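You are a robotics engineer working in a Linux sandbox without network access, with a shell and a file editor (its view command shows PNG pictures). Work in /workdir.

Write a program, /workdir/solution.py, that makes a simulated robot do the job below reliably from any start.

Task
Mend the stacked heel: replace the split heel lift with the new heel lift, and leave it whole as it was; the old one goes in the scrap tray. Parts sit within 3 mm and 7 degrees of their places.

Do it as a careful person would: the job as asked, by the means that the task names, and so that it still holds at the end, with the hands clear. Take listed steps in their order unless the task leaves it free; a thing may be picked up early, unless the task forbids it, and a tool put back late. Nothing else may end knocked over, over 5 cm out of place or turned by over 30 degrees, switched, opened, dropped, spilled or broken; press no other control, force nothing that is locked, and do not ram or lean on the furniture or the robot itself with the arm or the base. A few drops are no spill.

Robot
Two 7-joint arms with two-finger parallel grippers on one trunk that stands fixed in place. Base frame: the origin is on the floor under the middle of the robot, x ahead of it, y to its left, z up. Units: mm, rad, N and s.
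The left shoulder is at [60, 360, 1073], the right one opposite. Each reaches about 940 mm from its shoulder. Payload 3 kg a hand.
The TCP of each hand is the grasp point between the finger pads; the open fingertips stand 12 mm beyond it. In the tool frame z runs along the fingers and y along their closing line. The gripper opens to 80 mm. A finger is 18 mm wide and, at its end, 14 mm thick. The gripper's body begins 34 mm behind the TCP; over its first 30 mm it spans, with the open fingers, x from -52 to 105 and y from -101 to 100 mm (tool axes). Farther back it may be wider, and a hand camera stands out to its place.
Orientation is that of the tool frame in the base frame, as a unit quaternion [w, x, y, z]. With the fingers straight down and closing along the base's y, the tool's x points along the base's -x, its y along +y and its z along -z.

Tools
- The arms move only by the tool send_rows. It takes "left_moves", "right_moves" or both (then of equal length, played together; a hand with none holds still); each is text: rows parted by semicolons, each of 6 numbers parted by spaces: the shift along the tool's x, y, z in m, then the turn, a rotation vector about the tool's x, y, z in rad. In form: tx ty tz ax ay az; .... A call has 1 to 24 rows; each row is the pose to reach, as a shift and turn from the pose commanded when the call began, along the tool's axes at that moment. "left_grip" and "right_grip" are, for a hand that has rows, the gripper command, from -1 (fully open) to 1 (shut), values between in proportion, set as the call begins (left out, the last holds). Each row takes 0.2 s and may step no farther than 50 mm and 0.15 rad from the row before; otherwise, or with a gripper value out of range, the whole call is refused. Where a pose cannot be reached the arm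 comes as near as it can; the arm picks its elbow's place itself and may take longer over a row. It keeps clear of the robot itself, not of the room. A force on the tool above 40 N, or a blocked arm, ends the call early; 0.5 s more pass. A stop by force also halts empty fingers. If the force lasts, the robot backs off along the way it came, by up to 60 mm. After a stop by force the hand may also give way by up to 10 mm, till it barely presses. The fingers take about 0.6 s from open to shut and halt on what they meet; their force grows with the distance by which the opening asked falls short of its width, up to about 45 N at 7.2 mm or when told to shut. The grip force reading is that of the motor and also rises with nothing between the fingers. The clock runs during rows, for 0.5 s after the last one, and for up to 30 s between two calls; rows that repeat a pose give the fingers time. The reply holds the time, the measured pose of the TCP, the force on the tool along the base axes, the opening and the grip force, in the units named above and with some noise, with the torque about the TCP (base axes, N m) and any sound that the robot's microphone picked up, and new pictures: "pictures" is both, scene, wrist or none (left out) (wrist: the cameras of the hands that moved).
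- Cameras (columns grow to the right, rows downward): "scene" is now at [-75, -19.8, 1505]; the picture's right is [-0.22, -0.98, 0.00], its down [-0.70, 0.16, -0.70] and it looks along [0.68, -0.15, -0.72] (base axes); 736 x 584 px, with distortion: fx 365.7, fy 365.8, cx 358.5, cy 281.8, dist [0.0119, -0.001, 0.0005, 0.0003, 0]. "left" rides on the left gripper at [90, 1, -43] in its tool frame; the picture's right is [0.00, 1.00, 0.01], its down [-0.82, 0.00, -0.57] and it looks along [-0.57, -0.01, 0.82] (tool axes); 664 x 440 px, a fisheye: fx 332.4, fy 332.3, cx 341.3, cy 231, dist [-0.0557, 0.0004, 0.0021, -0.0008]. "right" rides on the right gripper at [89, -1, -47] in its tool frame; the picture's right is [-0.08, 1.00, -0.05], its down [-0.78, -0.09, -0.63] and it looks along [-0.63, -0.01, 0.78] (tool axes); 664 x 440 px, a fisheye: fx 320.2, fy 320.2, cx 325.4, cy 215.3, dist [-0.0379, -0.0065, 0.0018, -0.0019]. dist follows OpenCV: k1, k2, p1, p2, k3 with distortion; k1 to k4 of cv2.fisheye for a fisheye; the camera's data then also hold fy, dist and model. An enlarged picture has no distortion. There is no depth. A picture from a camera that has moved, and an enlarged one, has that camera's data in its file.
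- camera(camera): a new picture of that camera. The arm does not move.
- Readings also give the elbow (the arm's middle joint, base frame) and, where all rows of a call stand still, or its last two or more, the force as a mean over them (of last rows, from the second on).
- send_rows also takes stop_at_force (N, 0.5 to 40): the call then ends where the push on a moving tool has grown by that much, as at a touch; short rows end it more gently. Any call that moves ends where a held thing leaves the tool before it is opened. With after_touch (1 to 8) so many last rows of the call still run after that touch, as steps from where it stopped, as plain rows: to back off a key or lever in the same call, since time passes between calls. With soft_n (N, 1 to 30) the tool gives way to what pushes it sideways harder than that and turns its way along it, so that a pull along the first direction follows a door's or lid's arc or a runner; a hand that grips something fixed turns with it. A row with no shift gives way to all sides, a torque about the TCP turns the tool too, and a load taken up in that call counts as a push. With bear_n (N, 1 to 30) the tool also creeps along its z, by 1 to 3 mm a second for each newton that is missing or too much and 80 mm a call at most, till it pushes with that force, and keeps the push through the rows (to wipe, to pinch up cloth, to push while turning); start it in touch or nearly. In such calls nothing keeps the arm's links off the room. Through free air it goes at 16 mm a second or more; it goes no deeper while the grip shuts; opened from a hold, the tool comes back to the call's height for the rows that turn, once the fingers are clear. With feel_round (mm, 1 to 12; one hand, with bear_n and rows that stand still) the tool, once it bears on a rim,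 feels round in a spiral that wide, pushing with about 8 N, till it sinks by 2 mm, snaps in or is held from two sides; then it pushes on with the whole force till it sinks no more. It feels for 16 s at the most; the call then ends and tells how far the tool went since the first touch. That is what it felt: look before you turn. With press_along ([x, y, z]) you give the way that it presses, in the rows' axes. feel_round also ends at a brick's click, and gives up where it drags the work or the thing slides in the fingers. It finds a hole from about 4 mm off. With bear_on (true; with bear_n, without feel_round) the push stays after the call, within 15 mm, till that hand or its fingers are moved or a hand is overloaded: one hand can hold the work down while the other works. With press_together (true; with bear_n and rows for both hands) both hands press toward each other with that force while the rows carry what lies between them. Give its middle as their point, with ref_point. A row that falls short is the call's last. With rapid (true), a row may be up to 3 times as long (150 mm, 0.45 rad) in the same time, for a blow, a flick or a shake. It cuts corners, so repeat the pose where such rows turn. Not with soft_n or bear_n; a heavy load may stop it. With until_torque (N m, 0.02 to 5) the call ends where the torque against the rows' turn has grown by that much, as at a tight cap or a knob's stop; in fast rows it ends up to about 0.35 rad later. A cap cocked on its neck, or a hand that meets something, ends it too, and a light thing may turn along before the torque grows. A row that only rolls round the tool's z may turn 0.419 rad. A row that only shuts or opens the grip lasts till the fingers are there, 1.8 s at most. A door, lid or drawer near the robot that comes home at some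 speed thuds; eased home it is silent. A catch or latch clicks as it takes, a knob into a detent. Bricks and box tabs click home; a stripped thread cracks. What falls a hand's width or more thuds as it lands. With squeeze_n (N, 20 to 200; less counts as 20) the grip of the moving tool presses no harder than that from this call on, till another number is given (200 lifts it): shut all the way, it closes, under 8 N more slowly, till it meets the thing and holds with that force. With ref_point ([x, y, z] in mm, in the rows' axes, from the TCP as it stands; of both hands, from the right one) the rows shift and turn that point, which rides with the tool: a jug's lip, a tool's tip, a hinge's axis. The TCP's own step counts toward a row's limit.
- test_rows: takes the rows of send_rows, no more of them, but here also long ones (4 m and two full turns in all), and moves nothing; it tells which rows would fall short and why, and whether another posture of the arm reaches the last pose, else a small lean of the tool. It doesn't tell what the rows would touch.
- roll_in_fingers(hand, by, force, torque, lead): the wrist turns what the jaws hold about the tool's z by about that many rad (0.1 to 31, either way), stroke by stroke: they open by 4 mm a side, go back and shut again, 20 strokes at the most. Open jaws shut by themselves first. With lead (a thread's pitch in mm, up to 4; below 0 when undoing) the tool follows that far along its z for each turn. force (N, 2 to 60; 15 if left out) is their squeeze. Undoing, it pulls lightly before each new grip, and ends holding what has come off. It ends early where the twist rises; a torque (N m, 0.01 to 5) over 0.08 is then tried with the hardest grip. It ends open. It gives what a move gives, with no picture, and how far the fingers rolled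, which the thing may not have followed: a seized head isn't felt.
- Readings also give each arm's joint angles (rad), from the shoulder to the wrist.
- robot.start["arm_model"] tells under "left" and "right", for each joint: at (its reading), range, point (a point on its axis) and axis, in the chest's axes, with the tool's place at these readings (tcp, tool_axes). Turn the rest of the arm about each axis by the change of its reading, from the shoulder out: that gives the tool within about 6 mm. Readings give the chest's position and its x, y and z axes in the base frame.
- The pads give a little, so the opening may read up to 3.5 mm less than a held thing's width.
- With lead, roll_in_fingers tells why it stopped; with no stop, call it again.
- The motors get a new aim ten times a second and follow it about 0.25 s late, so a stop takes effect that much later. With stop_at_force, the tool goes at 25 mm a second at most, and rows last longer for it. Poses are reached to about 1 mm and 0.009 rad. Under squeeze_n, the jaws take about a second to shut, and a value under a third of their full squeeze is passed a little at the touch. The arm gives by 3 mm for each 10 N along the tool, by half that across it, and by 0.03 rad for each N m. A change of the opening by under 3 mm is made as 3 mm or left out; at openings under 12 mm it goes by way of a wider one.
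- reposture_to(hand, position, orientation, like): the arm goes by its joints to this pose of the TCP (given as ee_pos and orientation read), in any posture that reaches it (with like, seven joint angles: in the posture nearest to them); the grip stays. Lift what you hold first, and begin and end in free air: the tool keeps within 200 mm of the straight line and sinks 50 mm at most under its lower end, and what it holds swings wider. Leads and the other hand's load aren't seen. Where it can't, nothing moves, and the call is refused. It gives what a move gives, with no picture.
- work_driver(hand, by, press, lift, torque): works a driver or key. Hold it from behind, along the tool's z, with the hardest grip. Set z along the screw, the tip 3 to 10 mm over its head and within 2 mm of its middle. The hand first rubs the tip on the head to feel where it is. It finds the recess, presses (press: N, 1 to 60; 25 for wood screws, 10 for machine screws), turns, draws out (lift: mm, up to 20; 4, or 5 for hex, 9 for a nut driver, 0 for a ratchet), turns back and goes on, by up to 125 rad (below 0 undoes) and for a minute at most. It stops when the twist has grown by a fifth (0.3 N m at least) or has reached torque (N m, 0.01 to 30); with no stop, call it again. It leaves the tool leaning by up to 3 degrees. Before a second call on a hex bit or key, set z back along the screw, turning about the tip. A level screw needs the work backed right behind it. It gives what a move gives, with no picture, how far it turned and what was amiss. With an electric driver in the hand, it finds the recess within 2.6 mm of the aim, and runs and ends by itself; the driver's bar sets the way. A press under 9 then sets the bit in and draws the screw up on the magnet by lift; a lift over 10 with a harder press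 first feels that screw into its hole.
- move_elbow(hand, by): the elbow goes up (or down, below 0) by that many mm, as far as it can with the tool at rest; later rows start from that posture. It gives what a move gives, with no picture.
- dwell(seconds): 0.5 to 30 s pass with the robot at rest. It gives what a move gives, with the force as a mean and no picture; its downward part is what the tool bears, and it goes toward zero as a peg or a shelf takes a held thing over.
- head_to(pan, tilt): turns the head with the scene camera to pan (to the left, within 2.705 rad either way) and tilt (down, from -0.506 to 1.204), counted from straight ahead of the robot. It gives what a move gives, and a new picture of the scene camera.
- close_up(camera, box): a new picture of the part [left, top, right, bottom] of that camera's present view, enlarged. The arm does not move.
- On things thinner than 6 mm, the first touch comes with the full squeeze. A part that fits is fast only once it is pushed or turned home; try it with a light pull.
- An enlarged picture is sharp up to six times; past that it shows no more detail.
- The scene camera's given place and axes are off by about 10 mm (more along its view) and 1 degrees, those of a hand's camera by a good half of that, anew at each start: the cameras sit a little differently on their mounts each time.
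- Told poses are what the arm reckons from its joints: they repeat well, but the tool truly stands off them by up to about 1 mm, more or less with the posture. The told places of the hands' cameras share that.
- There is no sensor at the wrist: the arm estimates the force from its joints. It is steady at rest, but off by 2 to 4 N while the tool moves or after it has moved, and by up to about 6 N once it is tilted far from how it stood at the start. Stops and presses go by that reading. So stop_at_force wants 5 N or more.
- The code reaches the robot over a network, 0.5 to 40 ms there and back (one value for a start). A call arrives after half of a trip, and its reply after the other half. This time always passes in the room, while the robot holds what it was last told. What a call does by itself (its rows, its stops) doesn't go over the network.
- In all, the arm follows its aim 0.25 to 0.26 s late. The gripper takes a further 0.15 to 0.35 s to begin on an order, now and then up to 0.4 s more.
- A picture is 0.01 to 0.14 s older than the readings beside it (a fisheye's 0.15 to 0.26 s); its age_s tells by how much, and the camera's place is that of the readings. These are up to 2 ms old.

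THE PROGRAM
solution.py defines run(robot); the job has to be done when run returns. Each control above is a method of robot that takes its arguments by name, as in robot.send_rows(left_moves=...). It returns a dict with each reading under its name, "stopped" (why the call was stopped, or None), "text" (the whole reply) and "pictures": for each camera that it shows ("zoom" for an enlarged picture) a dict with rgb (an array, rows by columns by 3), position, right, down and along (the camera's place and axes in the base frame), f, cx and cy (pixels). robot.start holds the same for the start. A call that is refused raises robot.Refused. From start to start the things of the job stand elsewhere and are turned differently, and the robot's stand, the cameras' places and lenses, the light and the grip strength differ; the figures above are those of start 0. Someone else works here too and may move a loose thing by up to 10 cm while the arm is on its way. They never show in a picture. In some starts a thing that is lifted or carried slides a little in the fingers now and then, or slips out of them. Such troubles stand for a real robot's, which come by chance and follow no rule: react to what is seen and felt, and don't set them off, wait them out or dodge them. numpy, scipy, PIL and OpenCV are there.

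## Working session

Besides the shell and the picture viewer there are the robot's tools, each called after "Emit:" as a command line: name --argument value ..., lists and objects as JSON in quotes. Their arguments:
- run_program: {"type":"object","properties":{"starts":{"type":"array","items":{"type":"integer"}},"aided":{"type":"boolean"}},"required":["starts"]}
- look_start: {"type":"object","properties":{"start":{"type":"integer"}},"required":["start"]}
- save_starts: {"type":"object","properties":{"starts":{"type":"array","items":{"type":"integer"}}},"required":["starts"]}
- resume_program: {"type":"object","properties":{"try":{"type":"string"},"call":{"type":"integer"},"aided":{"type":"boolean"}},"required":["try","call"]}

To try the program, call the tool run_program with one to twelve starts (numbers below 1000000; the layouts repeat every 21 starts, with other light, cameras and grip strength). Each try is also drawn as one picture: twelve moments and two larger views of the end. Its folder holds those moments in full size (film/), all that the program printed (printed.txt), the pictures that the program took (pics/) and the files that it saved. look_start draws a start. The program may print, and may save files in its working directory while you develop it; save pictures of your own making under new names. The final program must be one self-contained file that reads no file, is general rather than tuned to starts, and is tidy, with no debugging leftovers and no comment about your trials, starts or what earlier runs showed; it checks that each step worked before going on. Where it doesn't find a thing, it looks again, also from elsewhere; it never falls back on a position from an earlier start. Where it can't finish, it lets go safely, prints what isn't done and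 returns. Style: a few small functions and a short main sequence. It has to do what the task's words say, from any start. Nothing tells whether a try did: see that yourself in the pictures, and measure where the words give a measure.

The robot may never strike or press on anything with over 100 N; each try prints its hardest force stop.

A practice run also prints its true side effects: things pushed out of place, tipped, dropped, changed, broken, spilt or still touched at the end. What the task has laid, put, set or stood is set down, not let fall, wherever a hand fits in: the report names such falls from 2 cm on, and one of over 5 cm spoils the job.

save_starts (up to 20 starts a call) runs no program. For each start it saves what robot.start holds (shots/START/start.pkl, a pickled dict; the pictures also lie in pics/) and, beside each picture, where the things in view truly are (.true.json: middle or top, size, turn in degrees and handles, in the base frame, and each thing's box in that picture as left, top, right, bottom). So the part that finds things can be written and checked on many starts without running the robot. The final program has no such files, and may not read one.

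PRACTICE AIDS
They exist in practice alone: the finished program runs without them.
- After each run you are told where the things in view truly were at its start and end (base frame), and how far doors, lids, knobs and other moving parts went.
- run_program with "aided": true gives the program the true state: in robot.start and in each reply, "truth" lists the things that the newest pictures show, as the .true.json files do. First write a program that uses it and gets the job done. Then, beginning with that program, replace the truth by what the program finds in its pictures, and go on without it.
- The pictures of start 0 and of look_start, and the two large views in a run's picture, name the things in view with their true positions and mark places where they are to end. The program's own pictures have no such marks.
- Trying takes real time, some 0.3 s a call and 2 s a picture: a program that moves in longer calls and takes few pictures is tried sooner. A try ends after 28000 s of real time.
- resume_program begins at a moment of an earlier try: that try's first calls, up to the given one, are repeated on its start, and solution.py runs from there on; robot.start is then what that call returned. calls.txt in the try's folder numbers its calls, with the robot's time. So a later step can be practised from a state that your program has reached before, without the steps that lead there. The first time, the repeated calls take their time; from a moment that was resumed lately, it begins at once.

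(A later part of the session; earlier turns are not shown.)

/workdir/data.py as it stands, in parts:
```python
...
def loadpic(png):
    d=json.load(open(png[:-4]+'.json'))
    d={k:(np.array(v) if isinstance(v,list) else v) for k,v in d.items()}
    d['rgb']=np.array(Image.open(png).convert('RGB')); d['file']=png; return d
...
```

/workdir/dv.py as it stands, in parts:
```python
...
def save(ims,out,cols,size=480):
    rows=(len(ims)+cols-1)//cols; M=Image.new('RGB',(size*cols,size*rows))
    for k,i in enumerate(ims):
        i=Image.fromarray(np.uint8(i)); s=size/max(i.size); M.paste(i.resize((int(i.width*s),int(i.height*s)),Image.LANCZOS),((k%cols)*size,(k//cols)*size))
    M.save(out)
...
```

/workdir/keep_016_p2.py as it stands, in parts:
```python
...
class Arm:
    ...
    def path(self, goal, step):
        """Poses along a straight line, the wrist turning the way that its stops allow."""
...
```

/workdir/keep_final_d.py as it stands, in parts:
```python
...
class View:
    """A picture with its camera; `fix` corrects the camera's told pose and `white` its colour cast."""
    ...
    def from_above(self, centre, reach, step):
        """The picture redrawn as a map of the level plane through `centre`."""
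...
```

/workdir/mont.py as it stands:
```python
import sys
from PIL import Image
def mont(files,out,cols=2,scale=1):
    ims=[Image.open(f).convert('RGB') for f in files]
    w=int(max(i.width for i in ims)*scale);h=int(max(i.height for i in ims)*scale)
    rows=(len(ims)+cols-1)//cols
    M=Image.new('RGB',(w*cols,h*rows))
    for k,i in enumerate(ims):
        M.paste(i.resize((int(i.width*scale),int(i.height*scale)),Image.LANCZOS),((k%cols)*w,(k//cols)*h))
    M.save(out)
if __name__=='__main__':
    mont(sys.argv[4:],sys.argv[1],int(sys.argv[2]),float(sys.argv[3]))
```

```bash
cd /workdir && sed -n 165,470p p3.py
```

```text
    """The arm that works at the heel, and its style of grip: if it can, with the camera away from the sole."""
    for arm, style in product(shop.nearest_arms(shop.heel[:3, 3]), ((0, 0.0), (2, 0.15))):
        if shop.reaches(arm, shop.seat(1) @ grip_pose(1, *style)):
            return arm, style
    raise Miss("the heel is out of reach")


def circle_round(shop, arm, model, place):
    """Views of a level thing from several sides, and its pose as each of them has it."""
    views, places = [], []
    stops = (0, 0, 70), (0, 70, 40), (1.3, 0, 30), (0, -70, 110), (0, 0, 0), (-0.8, 0, 70), (-1.4, 0, 0)
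    for turn, aside, height in stops:
        point = place[:3, 3]
        shop.travel(arm, arm.toward(point, shop.clear_z + height) @ pose((0, aside, 0), turn))
        view = arm.look_at(point - THICK * UP, 58 if views else 85)
        depths = span(12, 6) if views else span(48, 8)
        fit, found = fit_flat(view, model, point + np.outer(depths, UP), 35 if views else 60)
        print("# circle", round(fit, 2), show(found))
        if fit > 0.5:
            place = found
            views.append(view)
            places.append(found)
    if len(views) < 5:
        raise Miss(f"the {arm.side} camera had too few good views to be calibrated")
    return views, places


def calibrate(arm, views, places, model, height):
    """Correct the arm's camera so that its views agree; one view may be left out as a misfit."""
    for odd in (None, *range(len(views))):
        kept = [k for k in range(len(views)) if k != odd]
        fix, place, worst = fit_camera([views[k] for k in kept], [places[k] for k in kept], model, height)
        print("# calib", odd, untwist(fix).round(4), show(place), round(worst, 2))
        if worst < 2.5:
            arm.fix, arm.white, arm.calibrated = fix, arm.look().cast(), True
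            return place
    raise Miss(f"the views of the {arm.side} camera do not agree")


def press_top(shop, force=0):
    """Touch the rubber tip with the fingertips and press on it; gives the height of its top."""
    arm = shop.main
    shop.travel(arm, shop.over_heel(45))
    arm.jaws(14)
    touched = arm.feel(shop.over_heel(FINGERTIP - 35), 8) > 2
    if touched and force:
        arm.feel(raised(arm.hand, -28), force)
    height = arm.hand[2, 3] - FINGERTIP
    arm.rise(shop.clear_z)
    arm.jaws(80)
    if not touched:
        raise Miss("the heel was not felt where it was seen")
    return height


def measure_heel(shop):
    """Find the heel, calibrate the working hand's camera on it and tell which lift is split."""
    shop.heel = spot_heel(shop)
    shop.main, shop.style = choose_arm(shop)
    arm, model = shop.main, stack_model(TIP_LEVEL)
    views, places = circle_round(shop, arm, model, shop.heel)
    shop.heel = calibrate(arm, views, places, model, np.median([place[2, 3] for place in places]))
    shop.heel = calibrate(arm, views, places, model, press_top(shop))
    sideways = sorted(zip(views, places), key=lambda seen: -abs(np.divide(*(inv(seen[1]) @ seen[0].camera)[1:3, 3])))
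    marks = np.median([crack_marks(view, refine(view, model, place, range(6))) for view, place in sideways[:3]], 0)
    print("# marks", marks.round(2))
    if marks.max() < 0.08:
        raise Miss("no lift shows a split")
    return int(marks.argmax())


# ---------------------------------------------------------------- finding loose things

def overlook(shop, point, height=60.0):
    """A wide view of the bench round this point, from the side that the shoe hides least."""
    arm, away = shop.main, point - shop.bench.shoe.mean(0)
    pitch = np.interp(arm.distance(point), (720, 860), (0.35, 0))
    above = arm.toward(point + 80 * away / norm(away), shop.clear_z + height, 50, 730 - 200 * pitch)
    shop.travel(arm, above @ pose(pitch=pitch))
    view = arm.look()
    shop.bench.add(view, arm.hand, arm.loaded)
    return view


def sweep(shop, nearer=0.0):
    """A row of points along the bench to both sides of the shoe, or that much nearer to the robot."""
    row = apply(shop.heel, grid(span(400, 200), [0], [-HEEL_HEIGHT]))
    return [shop.main.toward(point, point[2], nearer, 720 - nearer)[:3, 3] for point in row]


def search(shop, point):
    """Views from over this point, and then from ever other places."""
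    return (overlook(shop, spot) for spot in (point, *sweep(shop), *sweep(shop, 170)))


def trays_in(shop, view):
    """(support, pose) of each blue patch on the bench that has the tray's outline in this view."""
    centre, model = np.r_[view.camera[:2, 3], shop.bench.height + TRAY[2]], tray_model()
    plan, points = view.from_above(centre, 420, 1.5)
    warmth = view.warmth_at(points) * view.inside(view.project(points))
    nearby = twist(grid(span(12, 2), span(12, 2), [0], [0], [0], span(0.08, 0.04)))
    for limit in (-0.09, -0.055):
        blue = ndimage.binary_opening(warmth < limit)
        mask = View({**plan.picture, "rgb": 255.0 * np.dstack([ndimage.binary_fill_holes(blue)] * 3)})
        for _, place in candidates(mask, model, centre, 340, 3, 2.5):
            floor = plan.project(apply(place, grid(span(55, 5), span(45, 5), [0])))
            if sample(np.float32(blue), floor).mean() > 0.5 and shop.bench.depth(place[:3, 3]) > 0:
                place = best_fit(mask, model, best_places(mask, model, place @ nearby, 2.5, 1), (0, 1, 5))[1]
                yield np.mean(np.abs(edge_matches(mask, model, place, 4)[3]) < 3.5), place


def locate_tray(shop, views):
    """Take the tray to be where views from two places agree that it is; near where it was, one good view will do."""
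    seen = [] if shop.tray is None else [(0.9, shop.tray, np.zeros(3))]
    for view in views:
        for fit, place in trays_in(shop, view):
            print("# tray", round(fit, 2), show(place))
            for old_fit, old_place, eye in seen:
                agree = norm((place - old_place)[:3, 3]) < (120 if old_place is shop.tray and fit > old_fit else 6)
                if agree and min(fit, old_fit) > GOOD_FIT and norm(view.camera[:3, 3] - eye) > 80:
                    shop.tray = place if fit > old_fit else old_place
                    return
            seen.append((fit, place, view.camera[:3, 3]))
    raise Miss("the scrap tray was not found")


def warmth_of(view, place):
    return np.median(view.warmth_at(apply(upper_face(place), grid((-3, 3, 18), (-12, -8, 8, 12), [0]))))


def look_again(arm, layer, place, others=(), enough=GOOD_FIT):
    """The layer's exact pose if it lies about there and its colour is not rather that of one of the others."""
    view = arm.look_at(place[:3, 3], 55)
    fit, found = fit_loose(view, layer.model, place)
    warmth = warmth_of(view, found)
    print("# again", layer.name, round(fit, 2), show(found), round(warmth, 2), layer.warmth and round(layer.warmth, 2))
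    if fit < enough:
        return None
    if layer.warmth is None:
        layer.warmth = warmth
    nearest = min((abs(warmth - other.warmth) for other in others if other.warmth is not None), default=1)
    return found if abs(warmth - layer.warmth) < nearest + 0.05 + 0.2 * abs(layer.warmth) else None


def likely_spots(shop, view, layer):
    """Poses at which the view seems to show the layer, on the bench or higher up: the likeliest first."""
    below = np.r_[view.camera[:2, 3], shop.bench.height + THICK + REST_HEIGHT / 2]
    found = candidates(view, layer.model, below, 350, 10)
    for depth in (-8, 10, 30, 50):
        found += candidates(view, layer.model, shop.heel[:3, 3] - depth * UP, 200, 2)
    print("# cands", [round(float(s), 2) for s, _ in found])
    return [place for score, place in sorted(found, key=lambda c: -c[0]) if score > 0.48]


def layer_in(shop, view, layer):
    """Look for a layer in a wide view just taken, and check each likely spot in an enlarged one."""
    def same(place, other, sight, gap):
        apart = norm(np.cross((place - other)[:3, 3], sight)) / norm(sight)
        return apart < gap and abs(wrap(yaw_of(place) - yaw_of(other))) < 0.13

    def is_new(place):
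        others = [other.place for other in shop.layers if other.place is not None]
        sight = (place - view.camera)[:3, 3]
        return not same(place, shop.heel, UP, 18) and not any(same(place, other, sight, 6) for other in others)

    for spot in [spot for spot in likely_spots(shop, view, layer) if is_new(spot)][:6]:
        found = look_again(shop.main, layer, spot, shop.layers)
        if found is not None and is_new(found) and lowest(found, layer) > shop.bench.height - THICK:
            return found
    return None


def layer_on_heel(shop, layer):
    """The layer's pose if it is on its seat, stuck on the pins or perched on them."""
    shop.travel(shop.main, shop.over_heel(60))
    for level in range(layer.level, TIP_LEVEL + 2):
        found = look_again(shop.main, layer, shop.seat(level), shop.layers)
        if found is not None and (norm(found[:2, 3] - shop.heel[:2, 3]) < 2.5 or found[2, 3] > shop.heel[2, 3] + 3):
            return found
    return None


def locate(shop, layer):
    """The pose of a layer whose place is not known; the search begins where it was lost."""
    on_heel = [layer_on_heel(shop, layer)] if norm(shop.last_spot[:2] - shop.heel[:2, 3]) < 50 else []
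    for place in chain(on_heel, (layer_in(shop, view, layer) for view in search(shop, shop.last_spot))):
        if place is not None:
            return place
    raise Miss(f"the {layer.name} was not found")


def look_in_hand(arm, layer):
    """Measure how the layer sits in the fingers now; `arm.grip` is the hand's pose in the layer's frame."""
    view = arm.look_at((arm.hand @ inv(arm.grip))[:3, 3], 52)
    hand = view.told @ inv(arm.mount)
    fit, found = best_fit(view, layer.model, [hand @ inv(arm.grip)], range(6))
    if fit < 0.8:
        slides = twist(grid(span(12, 1.5), [0], span(9, 1.5), span(0.2, 0.067), span(0.5, 0.0625), [0]))
        guesses = best_places(view, layer.model, hand @ slides @ inv(arm.grip), 0.6, 8)
        fit, found = best_fit(view, layer.model, [found, *guesses], range(6))
    print("# in hand", layer.name, round(fit, 2), show(inv(found) @ hand), "was", show(arm.grip))
    if fit > GOOD_FIT:
        arm.grip = inv(found) @ hand
    return fit > GOOD_FIT


def survey(shop, new):
    """Map the bench and find the scrap tray and the new lift."""
    shop.bench = Bench(shop.heel)
    views = [overlook(shop, point, 130) for point in sweep(shop)]
    if not shop.bench.find_front():
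        raise Miss("the bench's edge was not found")
    print("# front", shop.bench.front, shop.bench.depth(shop.heel[:3, 3]))
    locate_tray(shop, chain(views, search(shop, shop.bench.centre)))
    lifts = [candidates(view, new.model, shop.bench.centre + (THICK + REST_HEIGHT) * UP, 480, 1)[0] for view in views]
    shop.last_spot = max(lifts, key=lambda found: found[0])[1][:3, 3]
    new.place = locate(shop, new)


# ---------------------------------------------------------------- choosing grips and spots

def grip_pose(level, quarter, pitch):
    """The hand's pose in a layer's frame, with the fingertips just short of the layer's underside."""
    x = BREAST - length(level) / 2 if quarter % 2 else 3.0
    return pose((x, 0, FINGERTIP * np.cos(pitch) + 9 * abs(np.sin(pitch)) - THICK + 1.0), quarter * np.pi / 2, pitch)


def breadth(layer, grip):
    """The layer's size between the jaws."""
    return width(layer.level) if abs(grip[1, 1]) > 0.7 else length(layer.level)


def lowest(place, layer):
    return apply(place, layer.model[:, 0])[:, 2].min()


def fingertips(opening):
    return grid((-9, 9), (-opening / 2 - 14, -opening / 2, opening / 2, opening / 2 + 14), [-FINGERTIP])


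def handful(layer, grip):
    """Points of a held layer and of the fingertips that let go of it, in the hand's frame."""
    return np.concatenate([apply(inv(grip), layer.model[:, 0]), fingertips(breadth(layer, grip) + 6)])


def cheapest(options, costs, failure):
    if min(costs, default=BLOCKED) >= BLOCKED:
        raise Miss(failure)
    print("# cost", round(min(costs), 1), "of", len(costs), failure)
    return options[np.argmin(costs)]


def snags(shop, layer, tips):
    """A cost for fingertips that would land on the tray's wall, on another layer or on anything else."""
    side = np.sign(shop.within_tray(layer.place[None, :3, 3]))
    blocked = (side * shop.within_tray(tips) < 3) & (tips[..., 2] < shop.tray[2, 3] + 3)
    for other in shop.layers:
        if other is not layer and other.place is not None:
            blocked |= (norm(tips[..., :2] - other.place[:2, 3], axis=-1) < 32) & (tips[..., 2] < other.place[2, 3] - 2)
    return SNAG * blocked.any(-1) + 2 * shop.bench.read(~shop.bench.bare, tips).sum(-1)


def choose_grip(shop, layer):
    """The arm and the plainest grip with which there is room to take the layer, and how tight that is."""
    if close(layer.place, shop.seat(layer.level), 5, 0.1):
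        return 0, shop.main, shop.plain_grip(layer.level)
    face, options = upper_face(layer.place), [(2 * BLOCKED, None, None)]
    floor = min(shop.bench.height, lowest(layer.place, layer))
    for arm, quarter, pitch in product(shop.arms, range(4), (0, -0.15, 0.15, -0.3, 0.3, 0.45, 0.6)):
        grip = grip_pose(layer.level, quarter, pitch)
        tips = fingertips(breadth(layer, grip) + JAW_PLAY)
        short = max(floor + 1.5 - apply(face @ grip, tips)[:, 2].min(), 0)
        hand = face @ grip @ pose(short * UP)
        if shop.reaches(arm, hand) and short < 6:
            cost = (0, 14, 6, 14)[quarter - shop.style[0]] + 30 * abs(pitch - shop.style[1]) + 8 * short
            cost += 20 * (arm is not shop.main) + shop.bench.crowding([hand])[0] + snags(shop, layer, apply(hand, tips))
            options.append((cost, arm, inv(layer.place) @ hand))
    return min(options, key=lambda option: option[0])


def way_out(shop, layer):
    """A short shift that takes the layer to the middle of the tray that it lies in, or else toward open bench."""
    bench, point = shop.bench, layer.place[:3, 3]
    if shop.within_tray(point[None])[0] > 0:
        return pose((*(shop.tray[:2, 3] - point[:2]), 0))
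    shifts = np.array([(70 * np.cos(a), 70 * np.sin(a), 0) for a in np.radians(np.arange(0, 360, 15))])
    ways = point + shifts[:, None] * np.array([0.6, 0.8, 1.0, 1.3])[:, None]
    return pose(shifts[np.argmax(bench.read(bench.room(), ways).sum(1) - 0.1 * np.abs(bench.depth(ways) - 120).sum(1))])


def choose_drag(shop, layer):
    """How tight it is to draw the layer along under one open fingertip or two nearly shut ones, and how to do so."""
    face, shift, options = upper_face(layer.place), way_out(shop, layer), [(2 * BLOCKED, None, None, None)]
    for (side, opening), spot in product(((-1, 80), (0, 14), (1, 80)), grid(span(1, 1), span(1, 1), [0])):
        touch = apply(face, 17 * spot[None] / max(norm(spot), 1))[0]
        starts = np.array([pose(touch, yaw, pitch, -0.1 * side) @ pose((-9 * np.sign(pitch), -47 * side, FINGERTIP))
                           for yaw, pitch in grid(np.radians(np.arange(0, 360, 7.5)), (0, -0.3, 0.35, 0.7, 0.95))])
        cramp = [shop.bench.crowding(hands) + 4 * shop.bench.intrusion(hands)
                 + SNAG * (snags(shop, layer, apply(hands, fingertips(opening))) >= SNAG)
                 for hands in (starts, shift @ starts)]
        for start, cost in zip(starts, np.max(cramp, 0)):
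            if shop.reaches(shop.main, start) and shop.main.slack(shift @ start) > 0:
                options.append((cost + 10 * abs(start[2, 0]) + 6 * spot.any() + 2 * abs(side), start, shift, opening))
    return min(options, key=lambda option: option[0])
```

```bash
cd /workdir && cat runs/049_start2039/printed.txt | cut -c1-200; ls runs/049_start2039 runs/049_start2039/film; cat stands.py lspics.py
```

```text
Trying again: the right hand did not arrive (stopped in row 15 (right hand): the held thing left the tool; the commanded pose is now the measured one)
Trying again: the right hand did not arrive (stopped in row 4 (right hand): the held thing left the tool; the commanded pose is now the measured one)
Trying again: the right hand did not arrive (stopped in row 6 (right hand): the held thing left the tool; the commanded pose is now the measured one)
Trying again: the right hand did not arrive (stopped in row 13 (right hand): the held thing left the tool; the commanded pose is now the measured one)
The heel is mended.
runs/049_start2039:
calls.txt
film
film.png
pics
printed.txt
solution.py

runs/049_start2039/film:
00_0s.png
01_48s.png
02_78s.png
03_118s.png
04_149s.png
05_190s.png
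06_239s.png
07_303s.png
08_380s.png
09_448s.png
10_565s.png
11_683s.png
import pickle,json,glob,os,sys,numpy as np
def load(s):
    st=pickle.load(open(f'shots/{s}/start.pkl','rb'))
    T={};seen=''
    for c in ('scene','left','right'):
        j=json.load(open(f'shots/{s}/pics/000_{c}.true.json'))
        j=j if isinstance(j,list) else j.get('things',j)
        for x in j:
            v=[x[k] for k in x if k in('middle','top','centre','center','position','at')]
            y=[x[k] for k in x if 'turn' in k or 'yaw' in k]
            if v: T[x['name']]=(np.array(v[0]),y[0] if y else 0)
            if x['name']=='rubber heel tip': seen+=c[0]
    return st,T,seen
if __name__=='__main__':
  lo=int(sys.argv[1]); n=0
  for s in sorted(int(x) for x in os.listdir('shots')):
    if s<lo: continue
    n+=1; st,T,seen=load(s)
    def p(n): return '%d,%d'%tuple(T[n][0][:2]) if n in T else '-'
    h,y=T.get('rubber heel tip',(np.zeros(3),0))
    if abs(y+90)<15 and h[1]<-100: continue
    c=st['pictures']['scene']['position']
    print(s,'L%d'%(s%21),'pan %.2f'%st['head pan, tilt'][0],'brg %.2f'%np.arctan2(h[1]-c[1],h[0]-c[0]),'heel',p('rubber heel tip'),int(y),seen,'new',p('new heel lift'),'tray',p('heel scrap'),'L',*np.int_(st['left_ee_pos']),'R',*np.int_(st['right_ee_pos']))
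  print(n)
import glob,json,sys
for f in sorted(glob.glob(f'/workdir/runs/{sys.argv[1]}/pics/*.json')):
    n=f.split('/')[-1][:-5]
    if int(sys.argv[2])<=int(n[:3])<=int(sys.argv[3]):
        d=json.load(open(f)); print(n[:5],*[round(x) for x in d['position']],end='; ')
print()
```

View /workdir/runs/049_start2039/film.png

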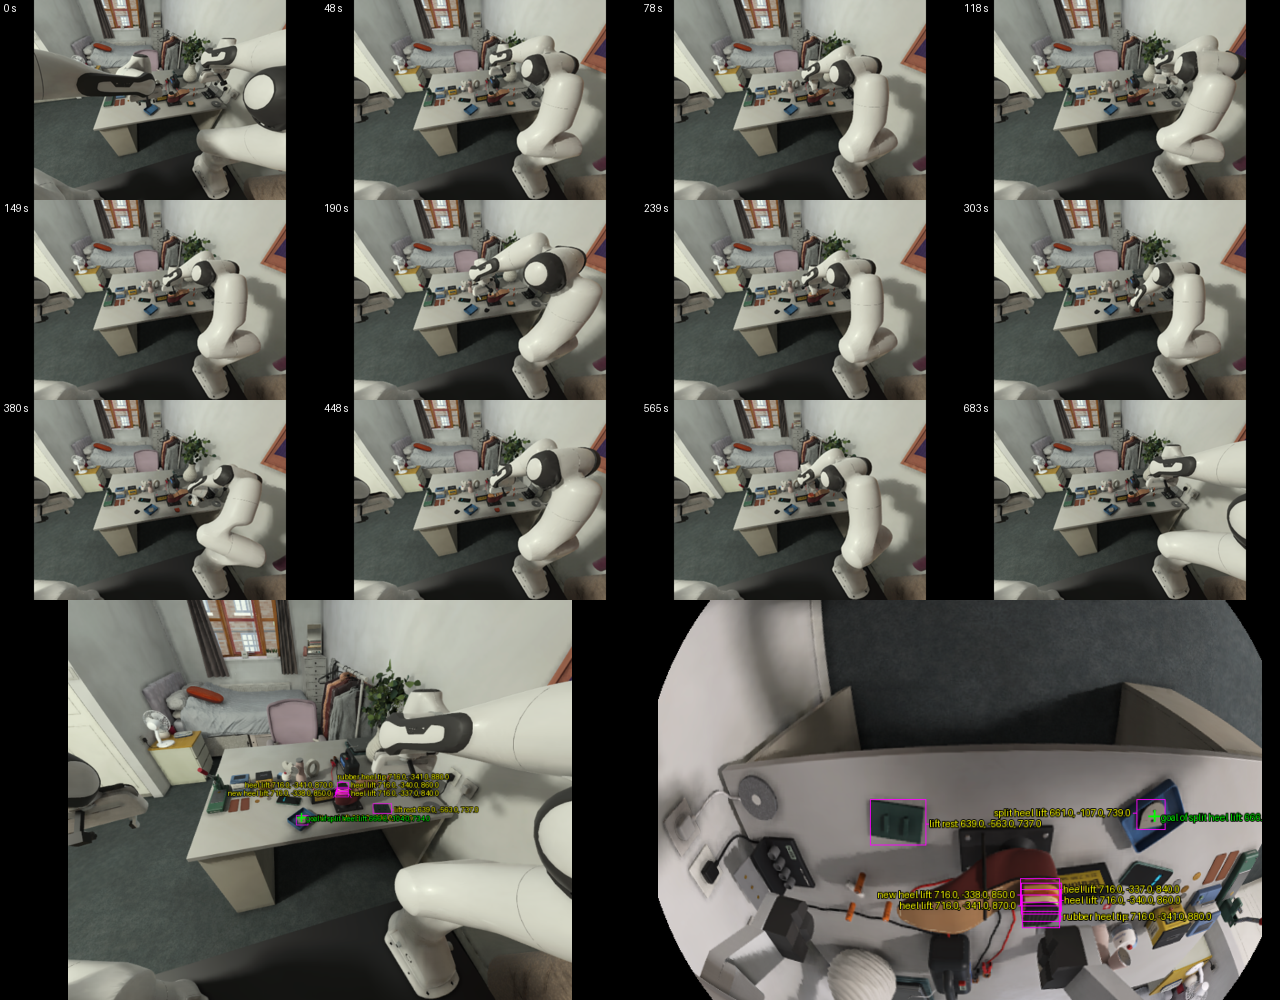

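```bash
cd /workdir && P=runs/049_start2039/pics; python3 mont.py v/a.png 3 0.9 $P/045_right.png $P/082_right.png $P/169_right.png $P/207_right.png $P/222_right.png $P/239_right.png; grep -n "left the tool" runs/049_start2039/calls.txt | cut -c1-200; head -3 runs/049_start2039/calls.txt | cut -c1-200
```

```text
1 20.3 s send_rows
2 22.8 s send_rows
3 22.8 s camera
```

View /workdir/v/a.png

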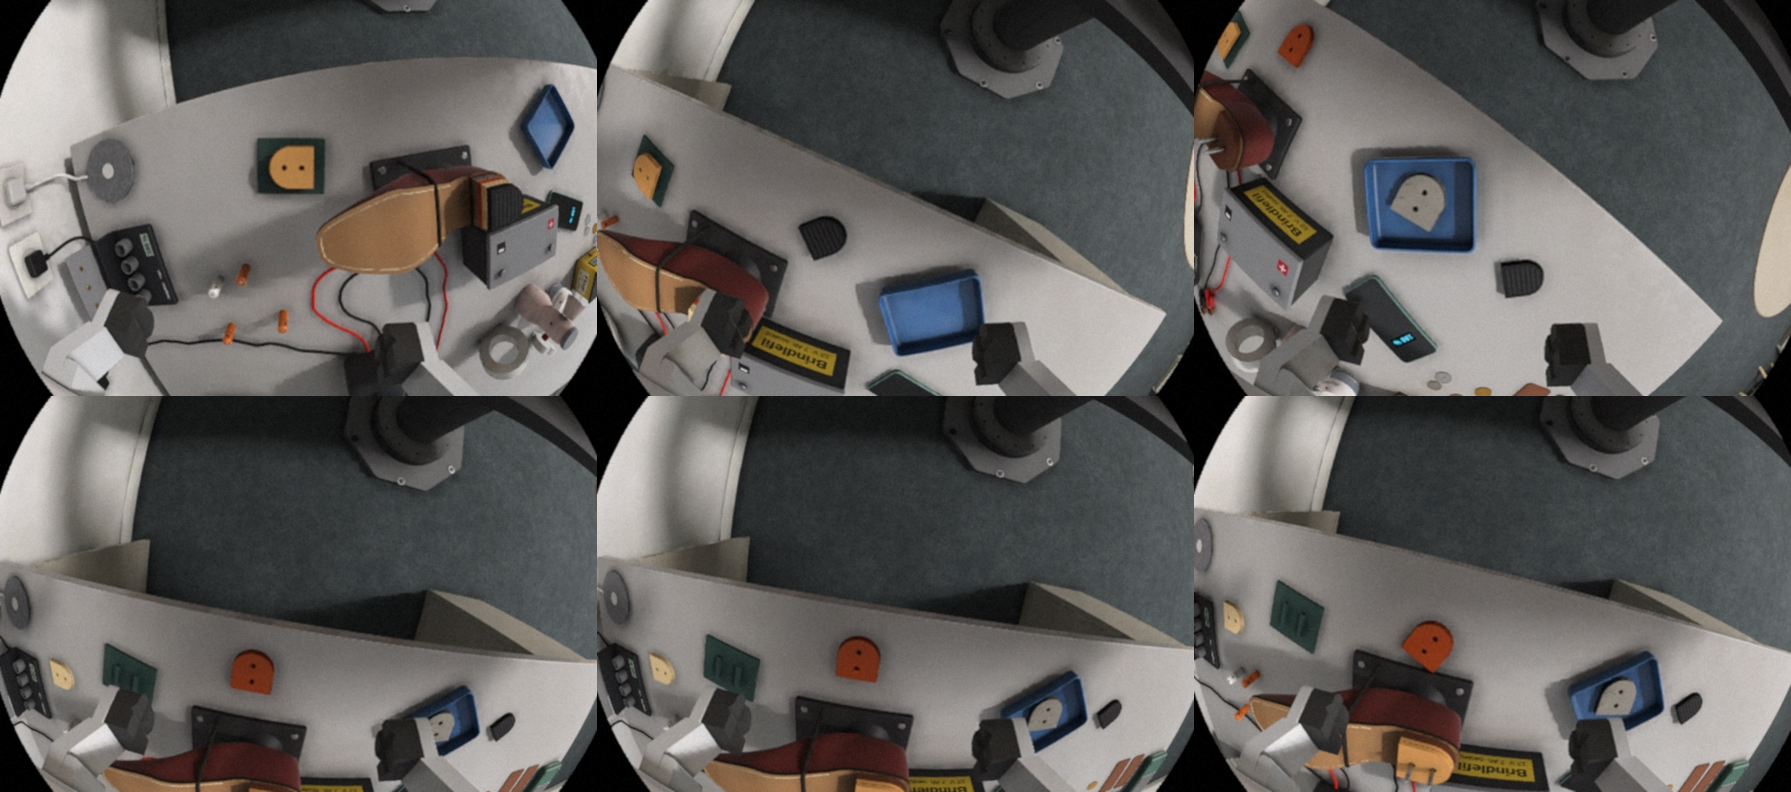

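```bash
cd /workdir && python3 lspics.py 049_start2039 236 340; ls runs/049_start2039/pics | grep -v json | tail -40 | tr '\n' ' '; cat runs/049_start2039/pics/265_zoom.json
```

```text
239_r 477 -315 1075; 240_z 477 -315 1075; 245_z 549 -310 821; 247_z 547 -308 775; 253_z 725 -249 927; 259_z 724 -250 952; 265_z 688 -633 846; 267_z 687 -632 801; 274_z 723 -258 951; 281_z 724 -257 988; 285_z 626 112 847; 287_z 625 113 800; 295_z 725 -258 953; 301_z 725 -260 1005; 311_r 552 -84 1074; 312_z 552 -84 1074; 
124_zoom.png 130_zoom.png 132_zoom.png 139_zoom.png 145_zoom.png 150_zoom.png 152_zoom.png 160_zoom.png 165_zoom.png 169_right.png 173_zoom.png 175_zoom.png 183_zoom.png 191_zoom.png 196_zoom.png 198_zoom.png 207_right.png 208_zoom.png 213_zoom.png 215_zoom.png 222_right.png 223_zoom.png 228_zoom.png 230_zoom.png 239_right.png 240_zoom.png 245_zoom.png 247_zoom.png 253_zoom.png 259_zoom.png 265_zoom.png 267_zoom.png 274_zoom.png 281_zoom.png 285_zoom.png 287_zoom.png 295_zoom.png 301_zoom.png 311_right.png 312_zoom.png {"position": [688.1, -632.9, 846.2], "right": [0.9988, 0.0451, -0.0183], "down": [0.0479, -0.8409, 0.5391], "along": [0.0089, -0.5393, -0.8421], "f": 717.9, "cx": 439.3, "cy": 243.9, "age_s": 0.208}
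```

```bash
cd /workdir && cat data.py dv.py | head -80; sed -n 1,140p p1.py
```

```text
import json,glob,pickle,numpy as np
from PIL import Image
from lib0 import rot_of
def loadpic(png):
    d=json.load(open(png[:-4]+'.json'))
    d={k:(np.array(v) if isinstance(v,list) else v) for k,v in d.items()}
    d['rgb']=np.array(Image.open(png).convert('RGB')); d['file']=png; return d
def loadrun(run):
    """list of (name,tag,kw,reply) with pictures filled in"""
    log=pickle.load(open(run+'/log.pkl','rb'))
    files={c:sorted(glob.glob(f'{run}/pics/*_{c}.png'),key=lambda f:int(f.split('/')[-1].split('_')[0])) for c in ['scene','left','right','zoom']}
    now=0
    for n,t,kw,r in log:
        now=r.setdefault('t',now)
        for c in r['pictures']:
            if not files[c]: continue
            f=files[c].pop(0); r['pictures'][c]['rgb']=np.array(Image.open(f).convert('RGB')); r['pictures'][c]['file']=f
    return log
from data import *
import cv2,time
def overlay(S,view,model,place,scale=1):
    im=np.ascontiguousarray((255*(view.picture['rgb']/255.)**0.7).astype('u1'))
    pts,px,n,g=S.edge_matches(view,model,place,0.5)
    for p,gg in zip(view.project(S.apply(place,pts)),g):
        cv2.circle(im,tuple(np.int32(np.clip(p,-1e4,1e4)*16)),24,(0,255,0) if abs(gg)<0.3 else (255,0,0),-1,cv2.LINE_AA,4)
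    return im
def save(ims,out,cols,size=480):
    rows=(len(ims)+cols-1)//cols; M=Image.new('RGB',(size*cols,size*rows))
    for k,i in enumerate(ims):
        i=Image.fromarray(np.uint8(i)); s=size/max(i.size); M.paste(i.resize((int(i.width*s),int(i.height*s)),Image.LANCZOS),((k%cols)*size,(k//cols)*size))
    M.save(out)
def truepose(S,t):
    L=t['size'][0]
    return S.pose(t['centre'],np.radians(t['yaw']))@S.pose((L/2-26,0,5))
def find(r,name): return [t for t in r['truth'] if t['name']==name][0]
def fmt(S,T):
    u=S.untwist(T); return '[%.2f %.2f %.2f | %.2f %.2f %.2f]'%(*u[:3],*np.degrees(u[3:]))
import re
def runinfo(S,run):
    txt=open(run+'/log.txt').read()
    m=re.findall(r'# calib \S+ \[([^\]]*)\] \[([^\]]*)\]',txt)[1]
    fix=S.twist([float(x) for x in m[0].split()]); h=[float(x) for x in m[1].replace('|','').split()]
    return fix,S.pose(h[:3],np.radians(h[3]))
"""Mend a stacked heel: unstack it down to the split lift, scrap that one, and restack with the new lift.

Poses are 4 x 4 matrices in the base frame (mm). A layer's frame lies on its narrow face, midway between
its two holes, with x toward the flat breast and z out of that face.
"""
from contextlib import suppress
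from dataclasses import dataclass
from functools import cached_property
from itertools import chain, product

import cv2
import numpy as np
from numpy.linalg import inv, norm
from scipy import ndimage
from scipy.optimize import least_squares
from scipy.spatial.transform import Rotation

# ---------------------------------------------------------------- geometry

THICK = 10.0
BREAST = 26.0
HOLE_X = 11.0
TIP_LEVEL = 4
HEEL_HEIGHT = 155.0
PINS_BELOW_TOP = 2.0
REST_HEIGHT = 14.0
TRAY = np.array([125.0, 105.0, 26.0])
TRAY_FLOOR = 4.0
FINGERTIP = 12.0
UP = np.array([0.0, 0.0, 1.0])


def pose(xyz=(0, 0, 0), yaw=0.0, pitch=0.0, roll=0.0):
    out = np.eye(4)
    out[:3, :3] = Rotation.from_euler("ZYX", [yaw, pitch, roll]).as_matrix()
    out[:3, 3] = xyz
    return out


def twist(steps):
    """Poses from shifts and rotation vectors (... x 6)."""
    steps = np.array(steps, float)
    out = np.tile(np.eye(4), steps.shape[:-1] + (1, 1))
    out[..., :3, :3] = Rotation.from_rotvec(steps[..., 3:]).as_matrix()
    out[..., :3, 3] = steps[..., :3]
    return out


def untwist(frame):
    return np.r_[frame[:3, 3], Rotation.from_matrix(frame[:3, :3]).as_rotvec()]


def apply(frame, points):
    return points @ np.swapaxes(frame[..., :3, :3], -1, -2) + frame[..., None, :3, 3]


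def yaw_of(frame):
    return np.arctan2(frame[1, 0], frame[0, 0])


def raised(frame, height):
    return pose(height * UP) @ frame


def close(first, second, shift, turn):
    step = untwist(inv(first) @ second)
    return norm(step[:3]) < shift and norm(step[3:]) < turn


def wrap(angle):
    return (angle + np.pi) % (2 * np.pi) - np.pi


def grid(*axes):
    return np.stack(np.meshgrid(*axes, indexing="ij"), -1).reshape(-1, len(axes)).astype(float)


def span(reach, step):
    return np.arange(-round(reach / step), round(reach / step) + 1) * step


def turned_over(place):
    """The frame on a layer's other face."""
    return place @ pose(-THICK * UP, roll=np.pi)


def upper_face(place):
    return place if place[2, 2] > 0 else turned_over(place)


def levelled(place):
    return pose(place[:3, 3], yaw_of(place), roll=np.pi * (place[2, 2] < 0))


# ---------------------------------------------------------------- edge models
# A model is an array of edge samples: point, tangent, and the normals of the two faces that meet there.

def edge(points, tangents, first, second):
    return np.stack(np.broadcast_arrays(points, tangents, first, second), 1).astype(float)


def width(level):
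    return 58.0 - 2.6 * level


def length(level):
    return 59.0 - 2.0 * level


def outline(level, z, face=None):
    """The heel's D-shaped section at this level."""
    radius = width(level) / 2
    centre = BREAST - length(level) + radius
    angles = np.radians(np.linspace(94, 266, 26))
    normals = [(np.cos(a), np.sin(a), 0) for a in angles]
    points = [(centre + (radius - 0.1) * x, (radius - 0.1) * y, z) for x, y, _ in normals]
    for side in (-1, 1):
        points += [(x, side * radius, z) for x in np.linspace(centre + 1, BREAST - 1.5, 10)]
        normals += [(0, side, 0)] * 10
    points += [(BREAST, y, z) for y in np.linspace(1.5 - radius, radius - 1.5, 18)]
    normals = np.array(normals + [(1, 0, 0)] * 18, float)
    wall = normals + np.outer(np.interp(normals[:, 0], [-1, 0, 1], [0.2, 0.13, 0]), UP)
    return edge(np.array(points), np.cross(UP, normals), wall, wall if face is None else face)


def holes(z, face):
    angles = np.linspace(0, 2 * np.pi, 12, endpoint=False)
    rays = np.c_[np.cos(angles), np.sin(angles), 0 * angles]
    return np.concatenate([edge(radius * rays + (x, 0, z) - depth * face, np.cross(UP, rays), face, face)
                           for x in (-HOLE_X, HOLE_X) for radius, depth in ((3.8, 0), (2.8, 1))])


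def ribs():
    halves = [18.5] * 5 + [16.5, 12.0]
    points = [(BREAST - 7 - 6 * k + side, half * part, 0.4)
              for k, half in enumerate(halves) for side in (-1, 1) for part in (-0.8, 0, 0.8)]
    ends = [(BREAST - 7 - 6 * k, half * side, 0.4) for k, half in enumerate(halves) for side in (-1, 1)]
    return np.concatenate([edge(np.array(points), (0, 1, 0), UP, UP), edge(np.array(ends), (1, 0, 0), UP, UP)])
```

```bash
cd /workdir && sed -n 160,260p p1.py
```

```text
def visible(model, place, view):
    sight = (inv(place) @ view.camera)[:3, 3] - model[:, 0]
    facing = np.einsum("nkj,nj->nk", model[:, 2:], sight) / norm(sight, axis=1)[:, None]
    return model[facing.max(1) > 0.12]


# ---------------------------------------------------------------- pictures

DARK = 20.0
OVEREXPOSED = 245.0


class View:
    """A picture with its camera; `fix` corrects the camera's told pose and `white` its colour cast."""

    def __init__(self, picture, fix=np.eye(4), white=1.0):
        self.picture, self.white = picture, white
        self.told = pose(picture["position"])
        axes = np.column_stack([picture[k] for k in ("right", "down", "along")])
        self.told[:3, :3] = Rotation.from_matrix(axes).as_matrix()
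        self.camera = self.told @ fix
        self.size = np.array(picture["rgb"].shape[1::-1])

    @cached_property
    def tone(self):
        return np.log(cv2.GaussianBlur(np.asarray(self.picture["rgb"], np.float32), (0, 0), 0.7) + DARK)

    @cached_property
    def balanced(self):
        """The picture without its colour cast; an overexposed channel counts as no darker than the others."""
        rgb = np.exp(self.tone) - DARK
        neutral = np.float32(rgb / self.white)
        return np.where(rgb < OVEREXPOSED, neutral, neutral.max(2, keepdims=True))

    def project(self, points, camera=None):
        x, y, z = np.moveaxis(apply(inv(self.camera if camera is None else camera), points), -1, 0)
        lens, k = self.picture, self.picture.get("dist")
        if lens.get("model") == "fisheye":
            radius = np.hypot(x, y) + 1e-9
            angle = np.arctan2(radius, z)
            scale = angle * np.polyval([*k[::-1], 1], np.minimum(angle, 1.3) ** 2) / radius
            x, y = x * scale, y * scale
        else:
            x, y = x / np.maximum(z, 1), y / np.maximum(z, 1)
        return np.stack([lens["f"] * x + lens["cx"], lens.get("fy", lens["f"]) * y + lens["cy"]], -1)

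    def pixels_per_mm(self, point):
        return self.picture["f"] / max(apply(inv(self.camera), point[None])[0, 2], 1)

    def inside(self, pixels):
        return ((pixels >= 2) & (pixels <= self.size - 3)).all(-1)

    def tones_at(self, points):
        return sample(self.tone, self.project(points))

    def warmth_at(self, points):
        """Red against blue, from -1 to 1, whatever the brightness."""
        rgb = sample(self.balanced, self.project(points))
        return (rgb[..., 0] - rgb[..., 2]) / (rgb.sum(-1) + DARK)

    def cast(self):
        """The usual colour of the picture's bright parts, overexposed ones aside."""
        rgb = self.picture["rgb"].reshape(-1, 3).astype(float)
        rgb = rgb[(rgb.min(1) > 10) & (rgb.max(1) < OVEREXPOSED)]
        bright = rgb[rgb.min(1) >= np.percentile(rgb.min(1), 65)]
        return np.median(bright / bright.mean(1, keepdims=True), 0)

    def from_above(self, centre, reach, step):
        """The picture redrawn as a map of the level plane through `centre`."""
        ticks = span(reach, step)
        points = centre + np.stack([*np.meshgrid(ticks, -ticks), np.zeros((len(ticks),) * 2)], -1)
        pixels = self.project(points)
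        rgb = np.asarray(self.picture["rgb"], np.float32)
        rgb = cv2.GaussianBlur(rgb, (0, 0), np.clip(0.4 * step * self.pixels_per_mm(centre), 0.3, 5))
        x, y, height = (self.camera[:3, 3] - points[0, 0]) / step
        plan = dict(rgb=sample(rgb, pixels) * self.inside(pixels)[..., None], position=self.camera[:3, 3],
                    right=(1, 0, 0), down=(0, -1, 0), along=-UP, f=height, cx=x, cy=-y)
        return View(plan, white=self.white), points

    def edge_field(self, blur):
        """Each pixel's edge direction, as a doubled angle whose length levels off at 1."""
        gx, gy = (cv2.Sobel(self.tone, -1, *order, scale=1 / 8) for order in ((1, 0), (0, 1)))
        tensor = np.dstack([(gy * gy - gx * gx).sum(2), -2 * (gx * gy).sum(2), (gx * gx + gy * gy).sum(2)])
        tensor = cv2.GaussianBlur(tensor, (0, 0), blur)
        strength = tensor[..., 2:]
        grain = np.percentile(np.r_[strength[strength > 1e-9], 0], 30)
        return tensor[..., :2] / (strength + np.float32(2 * grain + 4e-5 / blur))


def sample(image, pixels):
    flat = np.clip(pixels, -9, 9999).astype(np.float32).reshape(-1, pixels.shape[-2], 2)
    parts = [cv2.remap(image, flat[k:k + 30000], None, cv2.INTER_LINEAR, borderMode=cv2.BORDER_REPLICATE)
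             for k in range(0, len(flat), 30000)]
    return np.concatenate(parts).reshape(pixels.shape[:-1] + image.shape[2:])


# ---------------------------------------------------------------- fitting models to pictures

def drawn(view, model, places):
```

```bash
cd /workdir && cat > v/t1.py <<'E'
import sys; sys.path.insert(0,'/workdir')
import keep_final_d as S
from dv import *
ims=[]
for n in ('045','047','239','311'):
    v=S.View(loadpic(f'runs/049_start2039/pics/{n}_right.png'))
    plan,pts=v.from_above(np.array([720,-680,725.]),200,0.8)
    ims.append(plan.picture['rgb']); print(pts[0,0],pts[-1,-1])
save(ims,'v/a.png',4,440)
E
python3 v/t1.py; ls runs/049_start2039/pics/*right.png; grep -n "" runs/049_start2039/calls.txt | sed -n 258,275p
```

```text
[ 520. -480.  725.] [ 920. -880.  725.]
[ 520. -480.  725.] [ 920. -880.  725.]
[ 520. -480.  725.] [ 920. -880.  725.]
[ 520. -480.  725.] [ 920. -880.  725.]
runs/049_start2039/pics/000_right.png
runs/049_start2039/pics/004_right.png
runs/049_start2039/pics/024_right.png
runs/049_start2039/pics/035_right.png
runs/049_start2039/pics/038_right.png
runs/049_start2039/pics/040_right.png
runs/049_start2039/pics/042_right.png
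runs/049_start2039/pics/045_right.png
runs/049_start2039/pics/047_right.png
runs/049_start2039/pics/050_right.png
runs/049_start2039/pics/082_right.png
runs/049_start2039/pics/169_right.png
runs/049_start2039/pics/207_right.png
runs/049_start2039/pics/222_right.png
runs/049_start2039/pics/239_right.png
runs/049_start2039/pics/311_right.png
258:258 636.5 s send_rows
259:259 637.8 s send_rows
260:260 639.5 s send_rows
261:261 639.6 s close_up
262:262 640.8 s send_rows
263:263 642.1 s send_rows
264:264 644.1 s send_rows
265:265 647.8 s send_rows
266:266 650.2 s send_rows
267:267 653.0 s send_rows
268:268 654.1 s send_rows
269:269 656.3 s send_rows
270:270 661.0 s send_rows
271:271 661.0 s camera
272:272 662.3 s close_up
273:273 665.5 s send_rows
274:274 683.4 s send_rows
```

View /workdir/v/a.png

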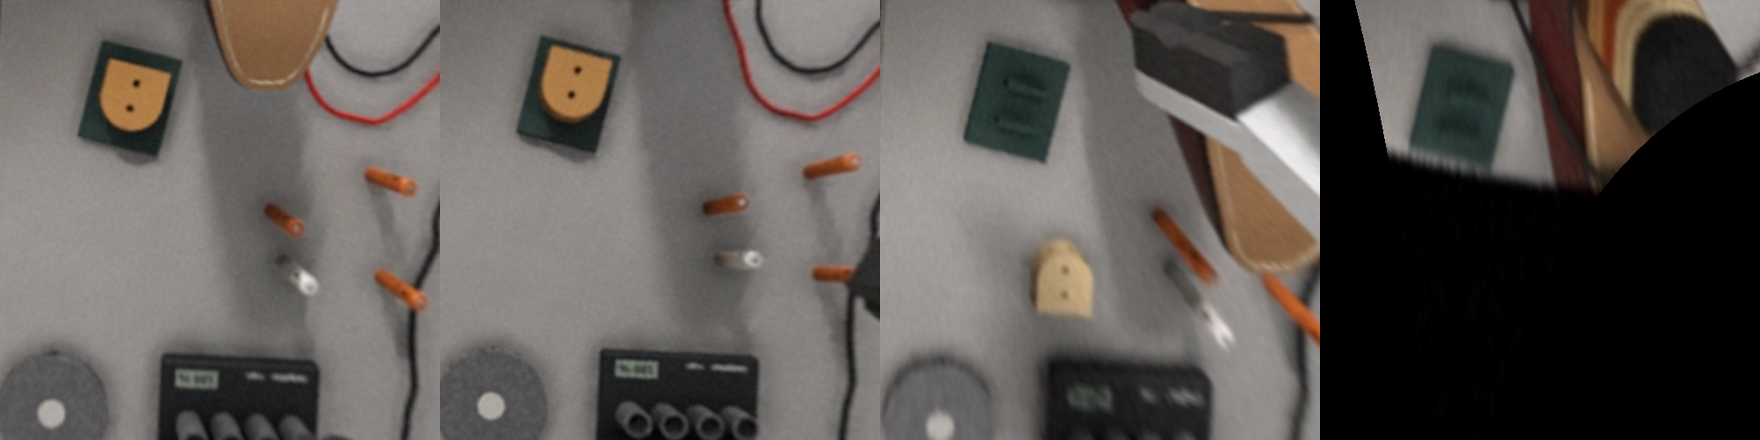

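```bash
cd /workdir; cat fakelog.py; echo ----; cat replay.py; echo ----; cat harness.py; echo ----; cat v/body.py; cat build.sh; cat final.py
```

```text
"""fakelog.py RUN x y z yaw: make runs/x_RUN/log.* (calibration from a clean run's pictures) for harness.py"""
import sys,os,glob,pickle,numpy as np,keep_final_c as S
from data import loadpic
run=sys.argv[1]; x,y,z,yaw=map(float,sys.argv[2:]); P=f'runs/{run}/pics/'
heel=S.pose((x,y,z),np.radians(yaw)); model=S.stack_model(4)
views=[S.View(loadpic(f)) for f in sorted(glob.glob(P+'*zoom.png'))[1:8]]
places=[S.fit_flat(v,model,heel[:3,3]+np.outer(S.span(12,6),S.UP),35)[1] for v in views]
fix,heel,worst=S.fit_camera(views,places,model,z); print(worst,heel[:3,3])
os.makedirs('v/x_'+run,exist_ok=True)
line='# calib None [%s] [%.2f %.2f %.2f | %.2f 0 0]\n'%(' '.join('%.5f'%v for v in S.untwist(fix)),*heel[:3,3],np.degrees(S.yaw_of(heel)))
open(f'v/x_{run}/log.txt','w').write(line*2)
pickle.dump([('start','',{},pickle.load(open('shots/%s/start.pkl'%run.split('start')[1],'rb')))],open(f'v/x_{run}/log.pkl','wb'))
----
"""rebuild the bench map of a run from its pictures"""
import sys,pickle,glob,types,numpy as np
from PIL import Image
import solution as S, dv
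def load(run,until=1e9):
    run='runs/'+run
    log=pickle.load(open(run+'/log.pkl','rb'))
    files={c:sorted(glob.glob(f'{run}/pics/*_{c}.png'),key=lambda f:int(f.split('/')[-1].split('_')[0])) for c in ['scene','left','right','zoom']}
    fix,heel=dv.runinfo(S,run)
    out=[];now=0;last=log[0][3]
    for n,_,kw,r in log:
        now=r.get('t',now)
        if 'right_ee_pos' in r: last=r
        for c,p in r['pictures'].items():
            if files[c]:
                f=files[c].pop(0)
                if now<=until: p['rgb']=np.array(Image.open(f).convert('RGB')); p['file']=f; out.append((now,n,c,p,last))
    shop=S.Shop(types.SimpleNamespace(start=log[0][3])); shop.heel=heel; shop.main,shop.style=S.choose_arm(shop); shop.main.fix=fix
    return shop,out
def views(shop,out):
    a=shop.main
    for now,n,c,p,last in out:
        if n=='camera' and c==a.side:
            a.reply=last
            if abs(a.hand[2,0])>0.01 or a.distance(a.hand[:3,3])>715 and a.hand[2,3]>shop.clear_z+50: yield now,S.View(p,a.fix),a.hand
----
"""python3 harness.py RUN BODYFILE -> solution.py that rebuilds the shop of RUN (for resume_program) and runs body(shop)"""
import sys,pickle,os,numpy as np
os.system('sh build.sh')
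import solution as S, dv
run='runs/'+sys.argv[1]; fix,heel=dv.runinfo(S,run); st=pickle.load(open(run+'/log.pkl','rb'))[0][3]
am={s:{'point':[[float(v) for v in st['arm_model'][s]['point'][0]]]} for s in ('left','right')}
src=''.join(open(f).read() for f in ('p1.py','p2.py','p3.py'))+f'''
def run(robot):
    st=dict(robot.dwell(seconds=0.5)); st['arm_model']={am}; st['chest position']={[float(v) for v in st['chest position']]}
    st['pictures']={{c:robot.camera(camera=c)['pictures'][c] for c in ('left','right','scene')}}
    st['left_joint angles'],st['right_joint angles']={[float(v) for v in st['left_joint angles']]},{[float(v) for v in st['right_joint angles']]}
    robot.start=st
    shop=Shop(robot); shop.heel=np.array({heel.tolist()}); shop.main,shop.style=choose_arm(shop); a=shop.main
    a.fix=np.array({fix.tolist()}); a.calibrated=True; a.white=a.look().cast()
    a.jaws(80); shop.bench=Bench(shop.heel)
    views=[overlook(shop, point, 130) for point in sweep(shop)]; shop.bench.find_front()
    locate_tray(shop, chain(views, search(shop, shop.bench.centre)))
    try: body(shop)
    except Miss as why: print('Not done',why)
    leave(shop)
'''+open(sys.argv[2]).read()+open('rec.py').read()
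open('solution.py','w').write(src)
----
def body(shop):
    l=Layer('lift 3',2); shop.last_spot=np.array([290.,-520,720]); l.warmth=0.3
    shop.layers=[l,Layer('t',4,pose((348,-608,720),np.radians(-136)),0.),Layer('c',3,pose((437,-570,720),np.radians(-135)),0.07),
                 Layer('n',1,pose((455,-448,734),np.radians(-160)),0.2),Layer('s',1,shop.seat(1),0.03)]
    bring(shop,l,stack,is_stacked)
cat p1.py p2.py p3.py rec.py > solution.py; python3 -c "import solution"
import re, ast, builtins
text = "".join(open(f).read() for f in ("p1.py", "p2.py", "p3.py"))
lines = [l for l in text.split("\n") if not re.match(r'\s*print\("#', l)]
text = "\n".join(lines).rstrip("\n") + "\n"
open("solution.py", "w").write(text)
tree = ast.parse(text)
defs = set()
for n in ast.walk(tree):
    if isinstance(n, (ast.FunctionDef, ast.ClassDef)): defs.add(n.name)
    if isinstance(n, (ast.Import, ast.ImportFrom)): defs |= {(a.asname or a.name) for a in n.names}
for n in tree.body:
    if isinstance(n, ast.Assign):
        defs |= {x.id for t in n.targets for x in ast.walk(t) if isinstance(x, ast.Name)}
used = {n.id for n in ast.walk(tree) if isinstance(n, ast.Name) and isinstance(n.ctx, ast.Load)} | {n.attr for n in ast.walk(tree) if isinstance(n, ast.Attribute)}
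print("unused:", sorted(defs - used))
stored = {n.id for n in ast.walk(tree) if isinstance(n, ast.Name) and not isinstance(n.ctx, ast.Load)} | {n.arg for n in ast.walk(tree) if isinstance(n, ast.arg)}
print("undefined:", sorted({n.id for n in ast.walk(tree) if isinstance(n, ast.Name)} - stored - defs - set(dir(builtins))))
for f in ast.walk(tree):
    if isinstance(f, ast.FunctionDef):
        s = {n.id for n in ast.walk(f) if isinstance(n, ast.Name) and not isinstance(n.ctx, ast.Load)} | {a.arg for a in f.args.args}
        l = {n.id for n in ast.walk(f) if isinstance(n, ast.Name) and isinstance(n.ctx, ast.Load)}
        if s - l - {"_", "self"}: print("unused local", f.name, s - l)
print("long:", [(i + 1, len(l)) for i, l in enumerate(text.split("\n")) if len(l) > 120])
print(len(text.split("\n")), "lines")
```

Emit:
save_starts --starts '[2037,2039,2043]'

```text
shots/2037: start.pkl, pics/000_scene.true.json, pics/000_right.true.json, pics/000_left.true.json
shots/2039: start.pkl, pics/000_scene.true.json, pics/000_right.true.json, pics/000_left.true.json
shots/2043: start.pkl, pics/000_scene.true.json, pics/000_right.true.json, pics/000_left.true.json
```

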